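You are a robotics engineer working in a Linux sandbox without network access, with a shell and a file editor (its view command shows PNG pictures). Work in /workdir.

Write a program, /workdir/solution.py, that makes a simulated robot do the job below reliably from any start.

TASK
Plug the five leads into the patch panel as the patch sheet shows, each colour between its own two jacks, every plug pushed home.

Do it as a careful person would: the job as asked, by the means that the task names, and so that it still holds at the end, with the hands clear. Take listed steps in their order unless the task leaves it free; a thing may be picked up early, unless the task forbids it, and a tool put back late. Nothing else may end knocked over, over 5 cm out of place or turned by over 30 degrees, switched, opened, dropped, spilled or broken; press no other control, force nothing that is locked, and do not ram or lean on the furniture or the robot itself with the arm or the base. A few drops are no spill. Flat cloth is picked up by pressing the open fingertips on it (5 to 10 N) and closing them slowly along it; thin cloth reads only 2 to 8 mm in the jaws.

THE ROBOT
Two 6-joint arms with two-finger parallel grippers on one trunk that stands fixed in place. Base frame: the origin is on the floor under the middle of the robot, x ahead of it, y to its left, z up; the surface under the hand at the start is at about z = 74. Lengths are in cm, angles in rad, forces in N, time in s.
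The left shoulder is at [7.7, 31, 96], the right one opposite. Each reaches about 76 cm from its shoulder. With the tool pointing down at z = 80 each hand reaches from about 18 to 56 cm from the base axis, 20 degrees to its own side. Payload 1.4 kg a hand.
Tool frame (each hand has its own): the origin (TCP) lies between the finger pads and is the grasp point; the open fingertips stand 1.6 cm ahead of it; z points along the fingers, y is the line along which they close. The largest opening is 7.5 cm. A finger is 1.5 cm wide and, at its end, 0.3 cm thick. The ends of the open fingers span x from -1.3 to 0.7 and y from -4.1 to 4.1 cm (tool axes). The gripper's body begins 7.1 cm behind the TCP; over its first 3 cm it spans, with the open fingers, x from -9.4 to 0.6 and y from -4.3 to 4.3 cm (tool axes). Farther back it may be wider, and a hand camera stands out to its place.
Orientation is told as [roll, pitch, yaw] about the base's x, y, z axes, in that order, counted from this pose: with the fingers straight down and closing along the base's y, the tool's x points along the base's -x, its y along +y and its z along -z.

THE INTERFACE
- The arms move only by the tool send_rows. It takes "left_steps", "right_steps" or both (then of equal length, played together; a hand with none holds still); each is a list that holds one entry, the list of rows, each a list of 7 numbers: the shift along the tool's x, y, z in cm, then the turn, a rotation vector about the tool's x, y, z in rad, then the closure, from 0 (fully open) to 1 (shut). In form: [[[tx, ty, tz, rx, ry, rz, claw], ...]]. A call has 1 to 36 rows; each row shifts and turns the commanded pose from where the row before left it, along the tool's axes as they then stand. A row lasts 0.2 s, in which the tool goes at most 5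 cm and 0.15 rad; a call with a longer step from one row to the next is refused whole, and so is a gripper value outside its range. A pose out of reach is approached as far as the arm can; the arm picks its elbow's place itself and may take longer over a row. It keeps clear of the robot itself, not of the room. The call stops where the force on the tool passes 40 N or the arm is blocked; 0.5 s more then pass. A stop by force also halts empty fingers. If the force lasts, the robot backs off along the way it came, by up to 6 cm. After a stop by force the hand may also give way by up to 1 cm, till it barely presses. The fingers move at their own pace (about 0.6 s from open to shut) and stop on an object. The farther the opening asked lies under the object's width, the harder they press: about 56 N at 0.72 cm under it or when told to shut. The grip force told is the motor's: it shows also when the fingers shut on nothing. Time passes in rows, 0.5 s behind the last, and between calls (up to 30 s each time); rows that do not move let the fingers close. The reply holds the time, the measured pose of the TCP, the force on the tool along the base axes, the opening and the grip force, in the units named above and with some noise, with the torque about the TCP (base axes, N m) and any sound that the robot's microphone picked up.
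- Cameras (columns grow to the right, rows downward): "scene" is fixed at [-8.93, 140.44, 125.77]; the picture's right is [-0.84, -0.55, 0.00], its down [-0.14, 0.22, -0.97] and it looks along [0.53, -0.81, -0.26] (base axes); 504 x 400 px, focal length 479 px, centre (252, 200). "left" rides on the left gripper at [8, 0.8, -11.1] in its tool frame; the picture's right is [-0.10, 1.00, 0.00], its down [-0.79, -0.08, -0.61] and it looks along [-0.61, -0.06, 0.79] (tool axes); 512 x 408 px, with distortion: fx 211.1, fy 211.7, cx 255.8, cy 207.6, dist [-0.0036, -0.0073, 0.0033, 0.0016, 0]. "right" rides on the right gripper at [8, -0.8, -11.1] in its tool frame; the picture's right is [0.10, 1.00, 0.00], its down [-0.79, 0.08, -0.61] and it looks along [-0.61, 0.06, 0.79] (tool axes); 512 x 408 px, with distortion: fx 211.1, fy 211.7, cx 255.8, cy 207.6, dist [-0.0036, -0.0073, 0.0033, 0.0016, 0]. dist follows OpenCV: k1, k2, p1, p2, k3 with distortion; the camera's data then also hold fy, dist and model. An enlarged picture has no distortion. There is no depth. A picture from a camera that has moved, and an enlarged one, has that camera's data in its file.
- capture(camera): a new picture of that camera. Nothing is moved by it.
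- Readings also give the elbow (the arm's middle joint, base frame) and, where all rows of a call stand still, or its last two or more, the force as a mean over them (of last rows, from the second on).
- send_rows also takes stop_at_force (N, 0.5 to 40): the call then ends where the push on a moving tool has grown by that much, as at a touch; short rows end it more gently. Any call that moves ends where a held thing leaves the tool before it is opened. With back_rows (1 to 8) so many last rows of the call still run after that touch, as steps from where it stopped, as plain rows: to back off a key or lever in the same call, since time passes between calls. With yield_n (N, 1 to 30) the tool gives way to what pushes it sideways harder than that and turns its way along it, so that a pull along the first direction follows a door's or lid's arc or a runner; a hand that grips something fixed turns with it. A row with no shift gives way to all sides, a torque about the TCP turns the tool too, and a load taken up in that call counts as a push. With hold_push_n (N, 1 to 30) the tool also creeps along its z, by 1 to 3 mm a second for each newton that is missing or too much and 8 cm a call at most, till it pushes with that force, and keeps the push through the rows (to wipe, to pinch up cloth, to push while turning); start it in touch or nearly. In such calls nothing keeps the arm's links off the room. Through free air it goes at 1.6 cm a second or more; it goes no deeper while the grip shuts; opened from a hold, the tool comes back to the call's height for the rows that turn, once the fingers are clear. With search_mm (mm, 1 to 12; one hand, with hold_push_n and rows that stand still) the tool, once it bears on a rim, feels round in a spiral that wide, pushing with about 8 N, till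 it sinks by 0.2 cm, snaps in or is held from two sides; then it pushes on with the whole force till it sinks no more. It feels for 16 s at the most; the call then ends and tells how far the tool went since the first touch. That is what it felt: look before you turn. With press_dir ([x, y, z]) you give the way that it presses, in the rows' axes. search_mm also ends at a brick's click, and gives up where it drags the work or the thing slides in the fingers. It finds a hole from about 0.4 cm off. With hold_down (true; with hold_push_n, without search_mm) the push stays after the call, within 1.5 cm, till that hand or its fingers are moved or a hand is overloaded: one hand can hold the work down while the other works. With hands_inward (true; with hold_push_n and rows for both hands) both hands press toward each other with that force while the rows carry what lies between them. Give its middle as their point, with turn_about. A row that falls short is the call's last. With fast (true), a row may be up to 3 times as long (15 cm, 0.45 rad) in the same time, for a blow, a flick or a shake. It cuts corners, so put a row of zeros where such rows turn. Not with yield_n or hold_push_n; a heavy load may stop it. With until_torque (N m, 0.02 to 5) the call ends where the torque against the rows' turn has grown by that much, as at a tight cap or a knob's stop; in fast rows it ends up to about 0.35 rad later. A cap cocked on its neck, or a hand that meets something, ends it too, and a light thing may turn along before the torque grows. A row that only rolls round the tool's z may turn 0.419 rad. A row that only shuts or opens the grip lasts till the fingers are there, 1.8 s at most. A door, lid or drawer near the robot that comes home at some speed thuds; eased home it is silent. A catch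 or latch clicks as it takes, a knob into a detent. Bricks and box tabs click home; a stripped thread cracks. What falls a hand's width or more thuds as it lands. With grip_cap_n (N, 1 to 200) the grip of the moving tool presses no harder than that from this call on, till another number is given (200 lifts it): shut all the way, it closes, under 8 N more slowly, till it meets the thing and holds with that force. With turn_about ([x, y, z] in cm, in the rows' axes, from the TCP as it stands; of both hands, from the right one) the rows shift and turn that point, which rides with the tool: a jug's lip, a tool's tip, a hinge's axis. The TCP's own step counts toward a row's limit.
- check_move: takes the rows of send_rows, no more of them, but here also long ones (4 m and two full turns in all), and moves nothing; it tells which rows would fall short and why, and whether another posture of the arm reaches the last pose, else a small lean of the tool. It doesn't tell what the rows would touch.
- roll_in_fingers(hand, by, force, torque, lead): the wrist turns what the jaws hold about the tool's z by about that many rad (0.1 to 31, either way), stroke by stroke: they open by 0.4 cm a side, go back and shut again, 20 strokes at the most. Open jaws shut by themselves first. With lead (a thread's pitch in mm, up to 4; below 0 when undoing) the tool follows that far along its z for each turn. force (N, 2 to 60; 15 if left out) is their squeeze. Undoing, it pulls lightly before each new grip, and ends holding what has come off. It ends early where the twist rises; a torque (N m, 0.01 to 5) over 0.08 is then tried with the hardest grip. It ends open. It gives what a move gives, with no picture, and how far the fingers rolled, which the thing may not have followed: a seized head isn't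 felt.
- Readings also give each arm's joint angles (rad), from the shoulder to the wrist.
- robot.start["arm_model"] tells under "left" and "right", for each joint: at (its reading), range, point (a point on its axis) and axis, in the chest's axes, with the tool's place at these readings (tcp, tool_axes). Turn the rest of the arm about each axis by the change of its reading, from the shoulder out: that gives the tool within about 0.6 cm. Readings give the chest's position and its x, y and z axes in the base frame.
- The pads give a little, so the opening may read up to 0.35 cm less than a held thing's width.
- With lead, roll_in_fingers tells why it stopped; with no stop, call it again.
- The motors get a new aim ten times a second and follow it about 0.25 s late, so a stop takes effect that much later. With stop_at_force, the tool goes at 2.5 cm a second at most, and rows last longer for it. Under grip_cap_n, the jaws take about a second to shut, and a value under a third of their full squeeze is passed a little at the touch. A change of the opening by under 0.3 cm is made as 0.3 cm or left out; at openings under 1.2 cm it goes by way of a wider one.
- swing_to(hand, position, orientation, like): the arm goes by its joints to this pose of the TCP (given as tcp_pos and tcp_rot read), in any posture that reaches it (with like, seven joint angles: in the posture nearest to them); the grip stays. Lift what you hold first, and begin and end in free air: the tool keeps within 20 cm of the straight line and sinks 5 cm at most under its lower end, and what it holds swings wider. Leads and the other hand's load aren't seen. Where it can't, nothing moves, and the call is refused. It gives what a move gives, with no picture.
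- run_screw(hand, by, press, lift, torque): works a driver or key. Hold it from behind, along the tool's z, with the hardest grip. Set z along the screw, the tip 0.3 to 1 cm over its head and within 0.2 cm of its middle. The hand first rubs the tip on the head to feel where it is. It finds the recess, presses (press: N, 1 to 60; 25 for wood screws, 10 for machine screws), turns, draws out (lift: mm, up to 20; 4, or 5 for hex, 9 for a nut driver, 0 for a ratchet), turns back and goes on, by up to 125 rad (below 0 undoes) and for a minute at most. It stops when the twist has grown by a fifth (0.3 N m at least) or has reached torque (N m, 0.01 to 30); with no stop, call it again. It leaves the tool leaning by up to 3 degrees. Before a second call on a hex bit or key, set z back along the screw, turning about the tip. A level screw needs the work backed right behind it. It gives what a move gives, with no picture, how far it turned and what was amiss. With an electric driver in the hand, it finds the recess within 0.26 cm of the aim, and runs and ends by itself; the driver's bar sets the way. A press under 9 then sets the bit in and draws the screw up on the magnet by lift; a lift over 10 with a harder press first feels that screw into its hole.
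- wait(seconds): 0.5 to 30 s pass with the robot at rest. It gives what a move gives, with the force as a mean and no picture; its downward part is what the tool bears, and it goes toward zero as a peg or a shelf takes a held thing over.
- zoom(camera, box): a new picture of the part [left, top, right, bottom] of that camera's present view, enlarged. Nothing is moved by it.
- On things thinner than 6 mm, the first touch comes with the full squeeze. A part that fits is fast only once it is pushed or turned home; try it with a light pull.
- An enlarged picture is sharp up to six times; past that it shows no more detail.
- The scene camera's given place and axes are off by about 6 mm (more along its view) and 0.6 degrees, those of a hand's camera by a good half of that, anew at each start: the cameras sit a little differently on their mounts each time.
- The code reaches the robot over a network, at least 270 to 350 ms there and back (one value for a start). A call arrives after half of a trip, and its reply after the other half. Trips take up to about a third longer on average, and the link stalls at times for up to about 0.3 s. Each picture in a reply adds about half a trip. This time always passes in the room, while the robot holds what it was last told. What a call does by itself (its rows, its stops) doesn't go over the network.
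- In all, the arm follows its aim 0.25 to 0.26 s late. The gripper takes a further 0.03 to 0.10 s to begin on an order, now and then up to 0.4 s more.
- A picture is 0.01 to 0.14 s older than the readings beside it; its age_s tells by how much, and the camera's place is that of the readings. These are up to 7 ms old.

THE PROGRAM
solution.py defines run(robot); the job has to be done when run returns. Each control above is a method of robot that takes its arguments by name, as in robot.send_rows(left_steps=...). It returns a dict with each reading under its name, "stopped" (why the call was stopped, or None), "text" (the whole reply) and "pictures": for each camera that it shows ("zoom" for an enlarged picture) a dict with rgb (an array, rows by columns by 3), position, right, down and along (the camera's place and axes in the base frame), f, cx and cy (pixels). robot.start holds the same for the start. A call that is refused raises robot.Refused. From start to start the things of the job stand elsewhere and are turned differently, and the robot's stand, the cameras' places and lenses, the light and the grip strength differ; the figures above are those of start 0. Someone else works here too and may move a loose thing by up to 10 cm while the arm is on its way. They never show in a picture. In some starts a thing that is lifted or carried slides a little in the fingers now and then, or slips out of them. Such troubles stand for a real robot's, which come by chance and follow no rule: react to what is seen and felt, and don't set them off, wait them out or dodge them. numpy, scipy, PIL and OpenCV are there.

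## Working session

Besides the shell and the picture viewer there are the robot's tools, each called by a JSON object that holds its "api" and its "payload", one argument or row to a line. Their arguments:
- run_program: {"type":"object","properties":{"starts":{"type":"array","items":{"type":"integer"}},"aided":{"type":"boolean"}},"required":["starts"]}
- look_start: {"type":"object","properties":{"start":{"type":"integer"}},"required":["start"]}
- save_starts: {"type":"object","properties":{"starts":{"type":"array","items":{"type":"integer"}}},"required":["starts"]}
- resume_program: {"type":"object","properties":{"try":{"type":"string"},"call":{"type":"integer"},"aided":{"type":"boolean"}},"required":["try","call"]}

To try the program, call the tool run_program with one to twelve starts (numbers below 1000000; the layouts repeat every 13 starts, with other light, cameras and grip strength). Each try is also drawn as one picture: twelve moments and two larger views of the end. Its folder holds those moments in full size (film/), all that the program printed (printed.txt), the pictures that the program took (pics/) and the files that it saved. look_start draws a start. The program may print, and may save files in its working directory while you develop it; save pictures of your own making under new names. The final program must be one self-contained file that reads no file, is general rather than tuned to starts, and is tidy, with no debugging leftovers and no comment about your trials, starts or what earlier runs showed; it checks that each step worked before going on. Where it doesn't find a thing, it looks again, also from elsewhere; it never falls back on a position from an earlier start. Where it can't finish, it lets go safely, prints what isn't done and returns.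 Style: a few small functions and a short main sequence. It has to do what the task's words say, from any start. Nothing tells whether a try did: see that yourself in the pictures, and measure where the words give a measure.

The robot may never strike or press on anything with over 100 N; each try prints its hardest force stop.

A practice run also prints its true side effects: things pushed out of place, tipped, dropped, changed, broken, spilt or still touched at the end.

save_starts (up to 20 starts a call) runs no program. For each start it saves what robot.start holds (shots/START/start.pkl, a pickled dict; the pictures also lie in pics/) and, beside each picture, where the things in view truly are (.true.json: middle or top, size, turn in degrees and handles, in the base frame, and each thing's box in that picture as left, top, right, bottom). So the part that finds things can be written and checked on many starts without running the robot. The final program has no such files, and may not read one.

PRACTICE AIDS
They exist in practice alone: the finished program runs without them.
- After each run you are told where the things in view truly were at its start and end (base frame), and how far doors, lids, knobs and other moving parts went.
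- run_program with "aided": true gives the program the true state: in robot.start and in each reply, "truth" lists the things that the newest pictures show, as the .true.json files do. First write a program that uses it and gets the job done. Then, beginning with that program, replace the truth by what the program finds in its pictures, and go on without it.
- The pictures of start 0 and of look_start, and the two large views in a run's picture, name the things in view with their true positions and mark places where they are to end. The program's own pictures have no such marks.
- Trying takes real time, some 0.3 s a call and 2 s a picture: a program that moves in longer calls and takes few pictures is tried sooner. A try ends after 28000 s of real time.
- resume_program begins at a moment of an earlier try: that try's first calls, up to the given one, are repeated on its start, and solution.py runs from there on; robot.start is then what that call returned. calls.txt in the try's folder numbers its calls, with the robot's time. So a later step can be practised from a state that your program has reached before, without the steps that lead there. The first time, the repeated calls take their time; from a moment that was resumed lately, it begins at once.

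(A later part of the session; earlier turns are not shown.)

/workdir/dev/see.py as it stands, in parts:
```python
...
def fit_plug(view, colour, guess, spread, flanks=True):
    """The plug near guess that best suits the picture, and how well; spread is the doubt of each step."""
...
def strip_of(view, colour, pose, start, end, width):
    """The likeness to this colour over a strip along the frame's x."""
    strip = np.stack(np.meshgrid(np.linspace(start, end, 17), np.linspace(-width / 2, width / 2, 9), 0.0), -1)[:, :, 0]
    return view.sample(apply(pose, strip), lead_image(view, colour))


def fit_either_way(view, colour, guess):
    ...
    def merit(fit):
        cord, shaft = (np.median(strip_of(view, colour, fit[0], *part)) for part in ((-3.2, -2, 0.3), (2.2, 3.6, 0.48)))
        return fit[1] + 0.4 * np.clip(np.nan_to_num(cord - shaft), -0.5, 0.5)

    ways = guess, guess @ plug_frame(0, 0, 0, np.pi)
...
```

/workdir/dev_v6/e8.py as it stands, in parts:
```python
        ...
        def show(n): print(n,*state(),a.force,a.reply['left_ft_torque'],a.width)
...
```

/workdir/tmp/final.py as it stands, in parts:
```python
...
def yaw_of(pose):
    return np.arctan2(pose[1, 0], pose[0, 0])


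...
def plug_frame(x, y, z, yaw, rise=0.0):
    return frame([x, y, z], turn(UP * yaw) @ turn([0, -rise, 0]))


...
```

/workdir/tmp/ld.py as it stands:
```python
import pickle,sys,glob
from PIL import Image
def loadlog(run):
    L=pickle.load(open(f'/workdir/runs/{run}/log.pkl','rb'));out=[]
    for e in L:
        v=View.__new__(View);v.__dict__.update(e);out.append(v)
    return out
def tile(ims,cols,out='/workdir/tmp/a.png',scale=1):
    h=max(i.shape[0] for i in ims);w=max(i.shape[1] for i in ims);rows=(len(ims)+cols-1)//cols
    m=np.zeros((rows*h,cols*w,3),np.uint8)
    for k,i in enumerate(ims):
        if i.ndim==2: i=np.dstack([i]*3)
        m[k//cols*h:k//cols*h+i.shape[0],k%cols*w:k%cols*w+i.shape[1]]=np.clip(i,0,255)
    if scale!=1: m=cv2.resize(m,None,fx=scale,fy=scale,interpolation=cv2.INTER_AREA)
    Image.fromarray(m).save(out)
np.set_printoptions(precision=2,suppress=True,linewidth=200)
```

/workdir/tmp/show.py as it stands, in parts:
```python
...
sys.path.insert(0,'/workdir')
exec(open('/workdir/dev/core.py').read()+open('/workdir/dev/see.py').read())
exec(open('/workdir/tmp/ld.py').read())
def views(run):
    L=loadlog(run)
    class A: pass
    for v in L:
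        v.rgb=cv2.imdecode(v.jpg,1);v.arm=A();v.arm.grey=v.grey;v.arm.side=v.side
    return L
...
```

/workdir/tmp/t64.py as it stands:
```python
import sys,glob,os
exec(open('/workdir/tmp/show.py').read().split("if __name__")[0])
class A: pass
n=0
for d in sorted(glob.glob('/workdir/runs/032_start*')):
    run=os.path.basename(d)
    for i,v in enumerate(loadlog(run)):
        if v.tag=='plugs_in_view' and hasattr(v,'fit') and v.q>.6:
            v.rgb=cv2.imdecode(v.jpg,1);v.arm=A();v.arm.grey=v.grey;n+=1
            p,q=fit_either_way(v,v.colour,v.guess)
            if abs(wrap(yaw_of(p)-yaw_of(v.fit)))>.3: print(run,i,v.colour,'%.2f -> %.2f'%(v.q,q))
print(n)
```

```bash
cd /workdir && cat > tmp/t65.py <<'E'
import sys,glob,os
exec(open('/workdir/tmp/show.py').read().split("if __name__")[0])
L=views('032_start50')
for i in (30,38,45):
    v=L[i]
    for way in (v.guess,v.guess@plug_frame(0,0,0,np.pi)):
        p,q=fit_plug(v,'white',way,[0.6,0.3,0.05,0.2,0.04])
        for w in (.48,.6):
            c,s=strip_of(v,'white',p,-3.2,-2,.3),strip_of(v,'white',p,2.2,3.6,w)
            print(i,round(np.degrees(yaw_of(p))),'%.2f'%q,w,np.percentile(c,[25,50,75]),np.percentile(s,[25,50,75]),'%.2f'%(c.mean()-s.mean()))
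E
python3 tmp/t65.py
```

```text
30 70 0.93 0.48 [5.22 5.27 5.29] [4.58 5.   5.41] 0.25
30 70 0.93 0.6 [5.22 5.27 5.29] [4.53 4.81 5.37] 0.33
30 -109 0.88 0.48 [5.02 5.41 5.47] [5.03 5.2  5.28] 0.25
30 -109 0.88 0.6 [5.02 5.41 5.47] [4.76 5.14 5.27] 0.42
38 70 0.80 0.48 [5.11 5.19 5.25] [4.53 4.88 5.37] 0.24
38 70 0.80 0.6 [5.11 5.19 5.25] [4.38 4.79 5.26] 0.30
38 -110 0.87 0.48 [4.76 5.35 5.49] [4.89 5.19 5.25] 0.18
38 -110 0.87 0.6 [4.76 5.35 5.49] [4.67 5.13 5.24] 0.29
45 71 0.81 0.48 [5.18 5.27 5.33] [4.28 4.83 5.33] 0.43
45 71 0.81 0.6 [5.18 5.27 5.33] [4.27 4.5  5.18] 0.53
45 -110 0.87 0.48 [4.71 5.28 5.44] [4.92 5.23 5.32] 0.10
45 -110 0.87 0.6 [4.71 5.28 5.44] [4.7  5.17 5.32] 0.22
```

```bash
cd /workdir && python3 - <<'E'
s=open('dev/see.py').read()
old='''        cord, shaft = (np.median(strip_of(view, colour, fit[0], *part)) for part in ((-3.2, -2, 0.3), (2.2, 3.6, 0.48)))
        return fit[1] + 0.4 * np.clip(np.nan_to_num(cord - shaft), -0.5, 0.5)
'''
new='''        cord, shaft = strip_of(view, colour, fit[0], -3.2, -2, 0.3), strip_of(view, colour, fit[0], 2.2, 3.6, 0.48)
        return fit[1] + 0.4 * np.clip(np.nan_to_num(np.percentile(cord, 25) - np.percentile(shaft, 25)), -0.5, 0.5)
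'''
assert old in s;s=s.replace(old,new)
open('dev/see.py','w').write(s)
E
sed -i "s#runs/032_start\*#runs/0[23][2789]_start*#" tmp/t64.py; time python3 tmp/t64.py
```

```text
027_start29 120 yellow 0.63 -> 0.59
028_start36 43 white 0.64 -> 0.61
029_start37 40 white 0.88 -> 0.86
029_start37 46 white 0.89 -> 0.87
029_start43 34 white 0.92 -> 0.88
029_start44 61 white 0.84 -> 0.83
032_start50 38 white 0.87 -> 0.80
032_start50 45 white 0.87 -> 0.81
032_start50 48 white 0.85 -> 0.85
032_start50 51 white 0.87 -> 0.82
032_start50 54 white 0.87 -> 0.83
032_start56 35 white 0.95 -> 0.91
863
real	1m37.821s
user	1m37.485s
sys	0m1.257s
```

```bash
cd /workdir && cat dev/core.py dev/see.py dev/act.py > tmp/final.py; python3 tmp/lint.py tmp/final.py; sh build.sh; mkdir -p dev_v7 && cp dev/core.py dev/see.py dev/act.py dev/dbg.py dev_v7/
```

```text
unused []
long outline 29
```

{"api": "run_program", "payload": {
  "starts": [57,58,59,60,61,62,63,64,65,66,67,68]
}}

```text
start 57: the program ran to its end; ended at 969 s after 549 calls; force stops 0; side effects: none; picture: runs/033_start57/film.png
truly, at the start (base frame, cm): red patch lead middle [40.5, -28.7, 74.3]; red jack plug middle [54.3, -24.6, 74.7], turned -83.0 degrees; red jack plug middle [54.9, -29.4, 74.7], turned -83.0 degrees; yellow patch lead middle [32.2, -42.4, 74.3]; yellow jack plug middle [42.8, -32.8, 74.7], turned -57.0 degrees; yellow jack plug middle [45.4, -36.8, 74.7], turned -57.0 degrees; green patch lead middle [35.8, 55.7, 74.2]; green jack plug middle [49.6, 51.5, 74.7], turned -117.0 degrees; green jack plug middle [47.5, 47.2, 74.7], turned -117.0 degrees; blue patch lead middle [41.0, 40.5, 74.3]; blue jack plug middle [55.3, 41.8, 74.7], turned -95.0 degrees; blue jack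 plug middle [54.9, 37.0, 74.7], turned -95.0 degrees; white patch lead middle [38.2, 0.5, 74.3]; white jack plug middle [28.8, 11.4, 74.7], turned 31.0 degrees; white jack plug middle [32.9, 13.9, 74.7], turned 31.0 degrees
truly, at the end (base frame, cm): red patch lead middle [34.8, 11.0, 77.2]; red jack plug middle [47.1, 16.2, 81.2], turned 91.0 degrees; red jack plug middle [47.1, 5.7, 77.8], turned -90.0 degrees; yellow patch lead middle [34.1, 17.7, 77.2]; yellow jack plug middle [47.1, 12.7, 77.8], turned -90.0 degrees; yellow jack plug middle [47.1, 23.2, 81.2], turned -90.0 degrees; green patch lead middle [34.8, 11.1, 78.1]; green jack plug middle [47.1, 2.2, 81.2], turned -90.0 degrees; green jack plug middle [47.1, 19.7, 77.8], turned -90.0 degrees; blue patch lead middle [33.9, -8.8, 76.7]; blue jack plug middle [47.1, -11.8, 81.2], turned -90.0 degrees; blue jack plug middle [47.1, -8.3, 77.8], turned -90.0 degrees; white patch lead middle [38.0, 0.6, 76.1]; white jack plug middle [47.1, 9.2, 81.2], turned -90.0 degrees; white jack plug middle [47.1, -1.3, 77.8], turned -91.0 degrees
home 10

start 58: the program ran to its end; ended at 994 s after 540 calls; force stops 0; side effects: none; picture: runs/033_start58/film.png
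truly, at the start (base frame, cm): red patch lead middle [30.9, -23.9, 74.5]; red jack plug middle [41.3, -13.8, 74.7], turned 136.0 degrees; red jack plug middle [43.1, -18.1, 74.8], turned 108.0 degrees; yellow patch lead middle [29.5, -40.7, 74.3]; yellow jack plug middle [41.5, -32.7, 74.7], turned -66.0 degrees; yellow jack plug middle [43.4, -37.1, 74.7], turned -66.0 degrees; green patch lead middle [37.4, 48.9, 74.3]; green jack plug middle [48.8, 57.7, 74.7], turned -62.0 degrees; green jack plug middle [51.0, 53.5, 74.7], turned -62.0 degrees; blue patch lead middle [29.0, 38.9, 74.3]; blue jack plug middle [42.7, 34.4, 74.7], turned -118.0 degrees; blue jack plug middle [40.4, 30.1, 74.7], turned -118.0 degrees; white patch lead middle [30.1, -6.2, 74.5]; white jack plug middle [24.4, 6.8, 74.7], turned -155.0 degrees; white jack plug middle [29.2, 7.5, 74.8], turned 179.0 degrees
truly, at the end (base frame, cm): red patch lead middle [34.3, 16.9, 77.5]; red jack plug middle [47.1, 10.7, 77.8], turned 90.0 degrees; red jack plug middle [47.1, 21.2, 81.2], turned -90.0 degrees; yellow patch lead middle [33.9, 21.6, 78.8]; yellow jack plug middle [47.1, 17.7, 77.8], turned -90.0 degrees; yellow jack plug middle [47.1, 28.2, 81.2], turned -90.0 degrees; green patch lead middle [34.8, 16.0, 79.2]; green jack plug middle [47.1, 7.2, 81.2], turned -90.0 degrees; green jack plug middle [47.1, 24.7, 77.8], turned -90.0 degrees; blue patch lead middle [33.6, -5.5, 76.9]; blue jack plug middle [47.1, -6.8, 81.2], turned -90.0 degrees; blue jack plug middle [47.1, -3.3, 77.8], turned -90.0 degrees; white patch lead middle [33.7, 10.6, 76.8]; white jack plug middle [47.1, 3.7, 77.8], turned 90.0 degrees; white jack plug middle [47.1, 14.2, 81.2], turned 90.0 degrees
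home 10

start 59: the program ran to its end; ended at 1048 s after 566 calls; force stops 0; side effects: none; picture: runs/033_start59/film.png
truly, at the start (base frame, cm): red patch lead middle [42.6, -38.0, 74.3]; red jack plug middle [54.2, -29.4, 74.7], turned -63.0 degrees; red jack plug middle [56.4, -33.7, 74.7], turned -63.0 degrees; yellow patch lead middle [42.6, -49.1, 73.9]; yellow jack plug middle [54.3, -40.8, 74.7], turned -63.0 degrees; yellow jack plug middle [56.5, -45.1, 74.7], turned -63.0 degrees; green patch lead middle [42.7, 49.9, 74.3]; green jack plug middle [56.6, 46.2, 74.7], turned -114.0 degrees; green jack plug middle [54.6, 41.8, 74.7], turned -114.0 degrees; blue patch lead middle [26.6, 39.1, 74.3]; blue jack plug middle [40.7, 35.9, 74.7], turned -112.0 degrees; blue jack plug middle [38.8, 31.5, 74.7], turned -112.0 degrees; white patch lead middle [43.7, 9.0, 74.3]; white jack plug middle [38.3, 22.4, 74.7], turned 13.0 degrees; white jack plug middle [43.0, 23.4, 74.7], turned 13.0 degrees
truly, at the end (base frame, cm): red patch lead middle [34.5, 11.7, 76.4]; red jack plug middle [47.1, 5.7, 77.8], turned -90.0 degrees; red jack plug middle [47.1, 16.2, 81.2], turned -90.0 degrees; yellow patch lead middle [34.1, 18.0, 77.4]; yellow jack plug middle [47.1, 12.7, 77.8], turned -90.0 degrees; yellow jack plug middle [47.1, 23.2, 81.2], turned -90.0 degrees; green patch lead middle [35.1, 10.7, 77.4]; green jack plug middle [47.1, 2.2, 81.2], turned -90.0 degrees; green jack plug middle [47.1, 19.7, 77.8], turned -90.0 degrees; blue patch lead middle [33.7, -11.6, 77.0]; blue jack plug middle [47.1, -11.8, 81.2], turned -90.0 degrees; blue jack plug middle [47.1, -8.3, 77.8], turned -90.0 degrees; white patch lead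 middle [38.2, 1.4, 76.0]; white jack plug middle [47.1, 9.2, 81.2], turned -90.0 degrees; white jack plug middle [47.1, -1.3, 77.8], turned -91.0 degrees
home 10

start 60: the program ran to its end; ended at 950 s after 530 calls; force stops 0; side effects: none; picture: runs/033_start60/film.png
truly, at the start (base frame, cm): red patch lead middle [27.1, -9.7, 74.4]; red jack plug middle [39.9, -16.2, 74.7], turned -126.0 degrees; red jack plug middle [36.8, -20.3, 74.7], turned -126.0 degrees; yellow patch lead middle [43.3, -37.4, 74.3]; yellow jack plug middle [57.2, -40.7, 74.7], turned -113.0 degrees; yellow jack plug middle [55.4, -45.2, 74.7], turned -113.0 degrees; green patch lead middle [48.6, 41.3, 74.3]; green jack plug middle [58.4, 51.9, 74.7], turned -55.0 degrees; green jack plug middle [61.3, 48.1, 74.7], turned -53.0 degrees; blue patch lead middle [39.8, 41.3, 74.6]; blue jack plug middle [53.7, 38.3, 74.7], turned -111.0 degrees; blue jack plug middle [52.7, 34.6, 74.7], turned -113.0 degrees; white patch lead middle [31.7, 0.2, 74.7]; white jack plug middle [37.3, 13.0, 74.7], turned 162.0 degrees; white jack plug middle [39.4, 11.8, 74.9], turned 139.0 degrees
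truly, at the end (base frame, cm): red patch lead middle [34.8, 9.1, 77.2]; red jack plug middle [47.1, 5.7, 77.8], turned -90.0 degrees; red jack plug middle [47.1, 16.2, 81.2], turned -90.0 degrees; yellow patch lead middle [33.3, 18.1, 77.6]; yellow jack plug middle [47.1, 23.2, 81.2], turned -90.0 degrees; yellow jack plug middle [47.1, 12.7, 77.8], turned -90.0 degrees; green patch lead middle [35.3, 10.6, 77.1]; green jack plug middle [47.1, 2.2, 81.2], turned -90.0 degrees; green jack plug middle [47.1, 19.7, 77.8], turned -90.0 degrees; blue patch lead middle [33.6, -11.2, 77.0]; blue jack plug middle [47.1, -11.8, 81.2], turned -90.0 degrees; blue jack plug middle [47.1, -8.3, 77.8], turned -90.0 degrees; white patch lead middle [34.2, 6.8, 77.2]; white jack plug middle [47.1, -1.3, 77.8], turned 89.0 degrees; white jack plug middle [47.1, 9.2, 81.2], turned 90.0 degrees
home 10

start 61: the program ran to its end; ended at 1177 s after 633 calls; force stops 1, the hardest at 40 N; side effects: none; picture: runs/033_start61/film.png
truly, at the start (base frame, cm): red patch lead middle [43.9, -22.7, 74.3]; red jack plug middle [58.0, -25.7, 74.7], turned -112.0 degrees; red jack plug middle [56.2, -30.2, 74.7], turned -112.0 degrees; yellow patch lead middle [30.3, -36.7, 74.3]; yellow jack plug middle [44.6, -37.7, 74.7], turned -103.0 degrees; yellow jack plug middle [43.5, -42.3, 74.7], turned -103.0 degrees; green patch lead middle [29.1, 46.5, 74.3]; green jack plug middle [43.5, 46.2, 74.7], turned -100.0 degrees; green jack plug middle [42.7, 41.5, 74.7], turned -100.0 degrees; blue patch lead middle [28.1, 33.9, 74.3]; blue jack plug middle [42.5, 34.5, 74.7], turned -98.0 degrees; blue jack plug middle [41.9, 29.7, 74.7], turned -98.0 degrees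; white patch lead middle [30.4, 10.4, 74.3]; white jack plug middle [24.5, 23.5, 74.7], turned 15.0 degrees; white jack plug middle [29.1, 24.8, 74.7], turned 15.0 degrees
truly, at the end (base frame, cm): red patch lead middle [35.1, 13.6, 77.5]; red jack plug middle [47.1, 16.2, 81.2], turned 91.0 degrees; red jack plug middle [47.1, 5.7, 77.8], turned -90.0 degrees; yellow patch lead middle [34.0, 16.7, 77.6]; yellow jack plug middle [47.1, 12.7, 77.8], turned -90.0 degrees; yellow jack plug middle [47.1, 23.2, 81.2], turned -90.0 degrees; green patch lead middle [35.2, 10.6, 77.1]; green jack plug middle [47.1, 2.2, 81.2], turned -90.0 degrees; green jack plug middle [47.1, 19.7, 77.8], turned -90.0 degrees; blue patch lead middle [33.9, -7.5, 77.0]; blue jack plug middle [47.1, -11.8, 81.2], turned -90.0 degrees; blue jack plug middle [47.1, -8.3, 77.8], turned -90.0 degrees; white patch lead middle [42.7, -0.3, 76.1]; white jack plug middle [47.1, 9.2, 81.2], turned -90.0 degrees; white jack plug middle [47.1, -1.3, 77.8], turned -91.0 degrees
home 10

start 62: the program ran to its end; ended at 945 s after 531 calls; force stops 0; side effects: none; picture: runs/033_start62/film.png
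truly, at the start (base frame, cm): red patch lead middle [45.0, -33.1, 74.3]; red jack plug middle [58.9, -29.6, 74.7], turned -85.0 degrees; red jack plug middle [59.3, -34.4, 74.7], turned -85.0 degrees; yellow patch lead middle [37.8, -45.5, 74.3]; yellow jack plug middle [48.9, -36.4, 74.8], turned -60.0 degrees; yellow jack plug middle [51.3, -40.7, 74.7], turned -61.0 degrees; green patch lead middle [44.5, 50.4, 74.3]; green jack plug middle [58.9, 49.6, 74.7], turned -103.0 degrees; green jack plug middle [57.8, 44.9, 74.7], turned -103.0 degrees; blue patch lead middle [26.3, 28.4, 74.3]; blue jack plug middle [38.6, 35.8, 74.7], turned -69.0 degrees; blue jack plug middle [40.4, 31.4, 74.7], turned -69.0 degrees; white patch lead middle [31.3, -9.5, 74.3]; white jack plug middle [29.1, 4.7, 74.7], turned -1.0 degrees; white jack plug middle [33.9, 4.6, 74.7], turned -1.0 degrees
truly, at the end (base frame, cm): red patch lead middle [34.3, 11.3, 76.6]; red jack plug middle [47.1, 5.7, 77.8], turned -90.0 degrees; red jack plug middle [47.1, 16.2, 81.2], turned -90.0 degrees; yellow patch lead middle [34.2, 18.0, 77.3]; yellow jack plug middle [47.1, 12.7, 77.8], turned -90.0 degrees; yellow jack plug middle [47.1, 23.2, 81.2], turned -90.0 degrees; green patch lead middle [35.0, 10.7, 78.1]; green jack plug middle [47.1, 2.2, 81.2], turned -90.0 degrees; green jack plug middle [47.1, 19.7, 77.8], turned -90.0 degrees; blue patch lead middle [33.6, -11.3, 77.0]; blue jack plug middle [47.1, -11.8, 81.2], turned -90.0 degrees; blue jack plug middle [47.1, -8.3, 77.8], turned -90.0 degrees; white patch lead middle [34.6, 4.8, 76.4]; white jack plug middle [47.1, -1.3, 77.8], turned -90.0 degrees; white jack plug middle [47.1, 9.2, 81.2], turned -90.0 degrees
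home 10

start 63: the program ran to its end; ended at 1013 s after 540 calls; force stops 0; side effects: none; picture: runs/033_start63/film.png
truly, at the start (base frame, cm): red patch lead middle [42.6, -28.3, 74.3]; red jack plug middle [56.9, -26.3, 74.7], turned -91.0 degrees; red jack plug middle [56.8, -31.1, 74.7], turned -91.0 degrees; yellow patch lead middle [42.3, -47.7, 74.3]; yellow jack plug middle [55.2, -41.5, 74.7], turned -73.0 degrees; yellow jack plug middle [56.6, -46.1, 74.7], turned -73.0 degrees; green patch lead middle [34.4, 53.6, 74.3]; green jack plug middle [48.7, 52.1, 74.7], turned -105.0 degrees; green jack plug middle [47.5, 47.5, 74.7], turned -105.0 degrees; blue patch lead middle [27.7, 36.3, 74.3]; blue jack plug middle [42.0, 37.9, 74.7], turned -93.0 degrees; blue jack plug middle [41.7, 33.1, 74.7], turned -93.0 degrees; white patch lead middle [26.4, 9.4, 74.3]; white jack plug middle [28.9, 23.6, 74.7], turned -19.0 degrees; white jack plug middle [33.4, 22.0, 74.7], turned -19.0 degrees
truly, at the end (base frame, cm): red patch lead middle [34.4, 11.0, 76.7]; red jack plug middle [47.1, 5.7, 77.8], turned -90.0 degrees; red jack plug middle [47.1, 16.2, 81.2], turned -90.0 degrees; yellow patch lead middle [34.0, 17.8, 77.9]; yellow jack plug middle [47.1, 12.7, 77.8], turned -90.0 degrees; yellow jack plug middle [47.1, 23.2, 81.2], turned -90.0 degrees; green patch lead middle [35.1, 10.7, 77.5]; green jack plug middle [47.1, 2.2, 81.2], turned -90.0 degrees; green jack plug middle [47.1, 19.7, 77.8], turned -90.0 degrees; blue patch lead middle [33.7, -11.5, 76.9]; blue jack plug middle [47.1, -11.8, 81.2], turned -90.0 degrees; blue jack plug middle [47.1, -8.3, 77.8], turned -90.0 degrees; white patch lead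 middle [38.1, 1.4, 76.4]; white jack plug middle [47.1, 9.2, 81.2], turned -90.0 degrees; white jack plug middle [47.1, -1.3, 77.8], turned -90.0 degrees
home 10

start 64: the program ran to its end; ended at 1455 s after 753 calls; force stops 0; side effects: none; picture: runs/033_start64/film.png
truly, at the start (base frame, cm): red patch lead middle [27.2, -24.4, 74.3]; red jack plug middle [37.9, -14.8, 74.7], turned -57.0 degrees; red jack plug middle [40.5, -18.9, 74.7], turned -57.0 degrees; yellow patch lead middle [43.2, -30.9, 74.3]; yellow jack plug middle [57.5, -29.5, 74.7], turned -94.0 degrees; yellow jack plug middle [57.2, -34.3, 74.7], turned -94.0 degrees; green patch lead middle [32.4, 42.5, 74.3]; green jack plug middle [46.2, 46.5, 74.7], turned -83.0 degrees; green jack plug middle [46.7, 41.7, 74.7], turned -83.0 degrees; blue patch lead middle [45.4, 39.5, 74.3]; blue jack plug middle [59.7, 42.6, 74.7], turned -106.0 degrees; blue jack plug middle [58.3, 38.0, 74.7], turned -106.0 degrees; white patch lead middle [42.2, 11.1, 74.3]; white jack plug middle [33.4, 22.4, 74.7], turned 30.0 degrees; white jack plug middle [37.5, 24.8, 74.7], turned 30.0 degrees
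truly, at the end (base frame, cm): red patch lead middle [34.4, 11.6, 76.7]; red jack plug middle [47.1, 5.7, 77.8], turned -90.0 degrees; red jack plug middle [47.1, 16.2, 81.2], turned -90.0 degrees; yellow patch lead middle [38.9, 15.7, 77.9]; yellow jack plug middle [47.1, 12.7, 77.8], turned -90.0 degrees; yellow jack plug middle [47.1, 23.2, 81.2], turned -91.0 degrees; green patch lead middle [34.8, 10.9, 77.8]; green jack plug middle [47.1, 2.2, 81.2], turned -90.0 degrees; green jack plug middle [47.1, 19.7, 77.8], turned -90.0 degrees; blue patch lead middle [38.6, -17.2, 78.9]; blue jack plug middle [46.9, -11.8, 81.2], turned -91.0 degrees; blue jack plug middle [47.1, -8.3, 77.8], turned -90.0 degrees; white patch lead middle [39.7, 2.0, 76.0]; white jack plug middle [47.1, 9.2, 81.2], turned -90.0 degrees; white jack plug middle [47.1, -1.3, 77.8], turned -90.0 degrees
home 10

start 65: the program ran to its end; ended at 981 s after 535 calls; force stops 0; side effects: none; picture: runs/033_start65/film.png
truly, at the start (base frame, cm): red patch lead middle [27.8, -30.3, 74.3]; red jack plug middle [42.0, -28.0, 74.7], turned -90.0 degrees; red jack plug middle [42.0, -32.8, 74.7], turned -90.0 degrees; yellow patch lead middle [42.5, -43.4, 74.3]; yellow jack plug middle [56.8, -44.6, 74.7], turned -104.0 degrees; yellow jack plug middle [55.7, -49.2, 74.7], turned -104.0 degrees; green patch lead middle [35.9, 40.5, 74.3]; green jack plug middle [49.7, 44.6, 74.7], turned -83.0 degrees; green jack plug middle [50.3, 39.9, 74.7], turned -83.0 degrees; blue patch lead middle [41.4, 30.6, 74.3]; blue jack plug middle [55.6, 32.9, 74.7], turned -90.0 degrees; blue jack plug middle [55.6, 28.1, 74.7], turned -90.0 degrees; white patch lead middle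 [30.4, -13.6, 74.3]; white jack plug middle [24.4, -0.5, 74.7], turned 15.0 degrees; white jack plug middle [29.0, 0.7, 74.7], turned 15.0 degrees
truly, at the end (base frame, cm): red patch lead middle [34.2, 5.5, 77.1]; red jack plug middle [47.1, 0.7, 77.8], turned -90.0 degrees; red jack plug middle [47.1, 11.2, 81.2], turned -90.0 degrees; yellow patch lead middle [33.9, 12.6, 78.4]; yellow jack plug middle [47.1, 7.7, 77.8], turned -90.0 degrees; yellow jack plug middle [47.1, 18.2, 81.2], turned -90.0 degrees; green patch lead middle [35.2, 5.7, 77.2]; green jack plug middle [47.1, -2.8, 81.2], turned -90.0 degrees; green jack plug middle [47.1, 14.7, 77.8], turned -90.0 degrees; blue patch lead middle [33.7, -13.9, 77.8]; blue jack plug middle [47.1, -13.3, 77.8], turned -90.0 degrees; blue jack plug middle [47.1, -16.8, 81.2], turned 90.0 degrees; white patch lead middle [34.5, -0.3, 76.4]; white jack plug middle [47.1, -6.3, 77.8], turned -90.0 degrees; white jack plug middle [47.1, 4.2, 81.2], turned -90.0 degrees
home 10

start 66: the program ran to its end; ended at 1018 s after 554 calls; force stops 0; side effects: none; picture: runs/033_start66/film.png
truly, at the start (base frame, cm): red patch lead middle [46.8, -37.1, 74.4]; red jack plug middle [60.1, -31.6, 74.7], turned -78.0 degrees; red jack plug middle [61.1, -36.3, 74.7], turned -78.0 degrees; yellow patch lead middle [35.9, -41.8, 74.3]; yellow jack plug middle [48.7, -35.1, 74.7], turned -72.0 degrees; yellow jack plug middle [50.2, -39.7, 74.7], turned -72.0 degrees; green patch lead middle [38.3, 57.9, 73.8]; green jack plug middle [51.3, 51.6, 74.7], turned -127.0 degrees; green jack plug middle [48.4, 47.7, 74.7], turned -127.0 degrees; blue patch lead middle [29.1, 25.4, 74.3];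 blue jack plug middle [40.7, 32.0, 74.7], turned -55.0 degrees; blue jack plug middle [43.5, 28.0, 74.7], turned -55.0 degrees; white patch lead middle [39.6, 10.4, 74.3]; white jack plug middle [29.7, 20.9, 74.7], turned 34.0 degrees; white jack plug middle [33.7, 23.5, 74.7], turned 34.0 degrees
truly, at the end (base frame, cm): red patch lead middle [34.5, 11.7, 76.3]; red jack plug middle [47.1, 5.7, 77.8], turned -90.0 degrees; red jack plug middle [47.1, 16.2, 81.2], turned -90.0 degrees; yellow patch lead middle [34.2, 17.9, 77.2]; yellow jack plug middle [47.1, 12.7, 77.8], turned -90.0 degrees; yellow jack plug middle [47.1, 23.2, 81.2], turned -90.0 degrees; green patch lead middle [35.1, 10.5, 77.7]; green jack plug middle [47.1, 2.2, 81.2], turned -90.0 degrees; green jack plug middle [47.1, 19.7, 77.8], turned -90.0 degrees; blue patch lead middle [33.8, -9.8, 77.0]; blue jack plug middle [47.1, -11.8, 81.2], turned -90.0 degrees; blue jack plug middle [47.1, -8.3, 77.8], turned -90.0 degrees; white patch lead middle [42.9, -0.4, 76.5]; white jack plug middle [47.1, 9.2, 81.2], turned -89.0 degrees; white jack plug middle [47.1, -1.3, 77.8], turned -90.0 degrees
home 10

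start 67: the program ran to its end; ended at 1009 s after 550 calls; force stops 0; side effects: none; picture: runs/033_start67/film.png
truly, at the start (base frame, cm): red patch lead middle [28.9, -23.9, 74.3]; red jack plug middle [43.1, -21.4, 74.7], turned -89.0 degrees; red jack plug middle [43.1, -26.2, 74.7], turned -89.0 degrees; yellow patch lead middle [46.0, -42.7, 74.2]; yellow jack plug middle [56.0, -32.3, 74.7], turned -53.0 degrees; yellow jack plug middle [58.9, -36.2, 74.7], turned -53.0 degrees; green patch lead middle [44.7, 43.8, 74.3]; green jack plug middle [58.7, 40.6, 74.7], turned -93.0 degrees; blue patch lead middle [26.7, 32.4, 74.3]; blue jack plug middle [38.6, 40.5, 74.7], turned -65.0 degrees; blue jack plug middle [40.6, 36.2, 74.7], turned -65.0 degrees; white patch lead middle [36.9, 0.6, 74.3]; white jack plug middle [26.3, 10.3, 74.7], turned 38.0 degrees; white jack plug middle [30.0, 13.3, 74.7], turned 38.0 degrees
truly, at the end (base frame, cm): red patch lead middle [34.1, 15.6, 77.2]; red jack plug middle [47.1, 10.7, 77.8], turned -90.0 degrees; red jack plug middle [47.1, 21.2, 81.2], turned -90.0 degrees; yellow patch lead middle [33.9, 22.3, 78.5]; yellow jack plug middle [47.1, 17.7, 77.8], turned -90.0 degrees; yellow jack plug middle [47.1, 28.2, 81.2], turned -90.0 degrees; green patch lead middle [35.2, 15.8, 77.2]; green jack plug middle [47.1, 7.2, 81.2], turned -90.0 degrees; green jack plug middle [47.1, 24.7, 77.8], turned -90.0 degrees; blue patch lead middle [33.6, -4.4, 76.9]; blue jack plug middle [47.1, -6.8, 81.2], turned -90.0 degrees; blue jack plug middle [47.1, -3.3, 77.8], turned -90.0 degrees; white patch lead middle [34.4, 9.8, 76.5]; white jack plug middle [47.1, 3.7, 77.8], turned -90.0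 degrees; white jack plug middle [47.1, 14.2, 81.2], turned -90.0 degrees
home 10

start 68: the program ran to its end; ended at 957 s after 528 calls; force stops 0; side effects: none; picture: runs/033_start68/film.png
truly, at the start (base frame, cm): red patch lead middle [44.6, -32.0, 74.3]; red jack plug middle [59.0, -31.4, 74.7], turned -97.0 degrees; red jack plug middle [58.4, -36.1, 74.7], turned -97.0 degrees; yellow patch lead middle [38.0, -49.7, 73.8]; yellow jack plug middle [49.7, -41.6, 74.7], turned -63.0 degrees; yellow jack plug middle [51.8, -45.9, 74.7], turned -64.0 degrees; green patch lead middle [35.3, 46.4, 74.3]; green jack plug middle [49.1, 50.3, 74.7], turned -83.0 degrees; green jack plug middle [49.6, 45.5, 74.7], turned -83.0 degrees; blue patch lead middle [29.9, 29.3, 74.3]; blue jack plug middle [43.3, 34.6, 74.7], turned -78.0 degrees; blue jack plug middle [44.3, 29.9, 74.7], turned -78.0 degrees; white patch lead middle [41.0, -6.8, 74.3]; white jack plug middle [35.5, 6.5, 74.7], turned 13.0 degrees; white jack plug middle [40.1, 7.6, 74.7], turned 13.0 degrees
truly, at the end (base frame, cm): red patch lead middle [34.2, 10.7, 77.1]; red jack plug middle [47.1, 5.7, 77.8], turned -90.0 degrees; red jack plug middle [47.1, 16.2, 81.2], turned -90.0 degrees; yellow patch lead middle [34.0, 17.9, 78.2]; yellow jack plug middle [47.1, 12.7, 77.8], turned -90.0 degrees; yellow jack plug middle [47.1, 23.2, 81.2], turned -90.0 degrees; green patch lead middle [35.2, 10.7, 77.2]; green jack plug middle [47.1, 2.2, 81.2], turned -91.0 degrees; green jack plug middle [47.1, 19.7, 77.8], turned -90.0 degrees; blue patch lead middle [33.7, -11.4, 76.9]; blue jack plug middle [47.1, -11.8, 81.2], turned -90.0 degrees; blue jack plug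 middle [47.1, -8.3, 77.8], turned -90.0 degrees; white patch lead middle [34.5, 4.7, 76.4]; white jack plug middle [47.1, -1.3, 77.8], turned -90.0 degrees; white jack plug middle [47.1, 9.2, 81.2], turned -90.0 degrees
home 10
```

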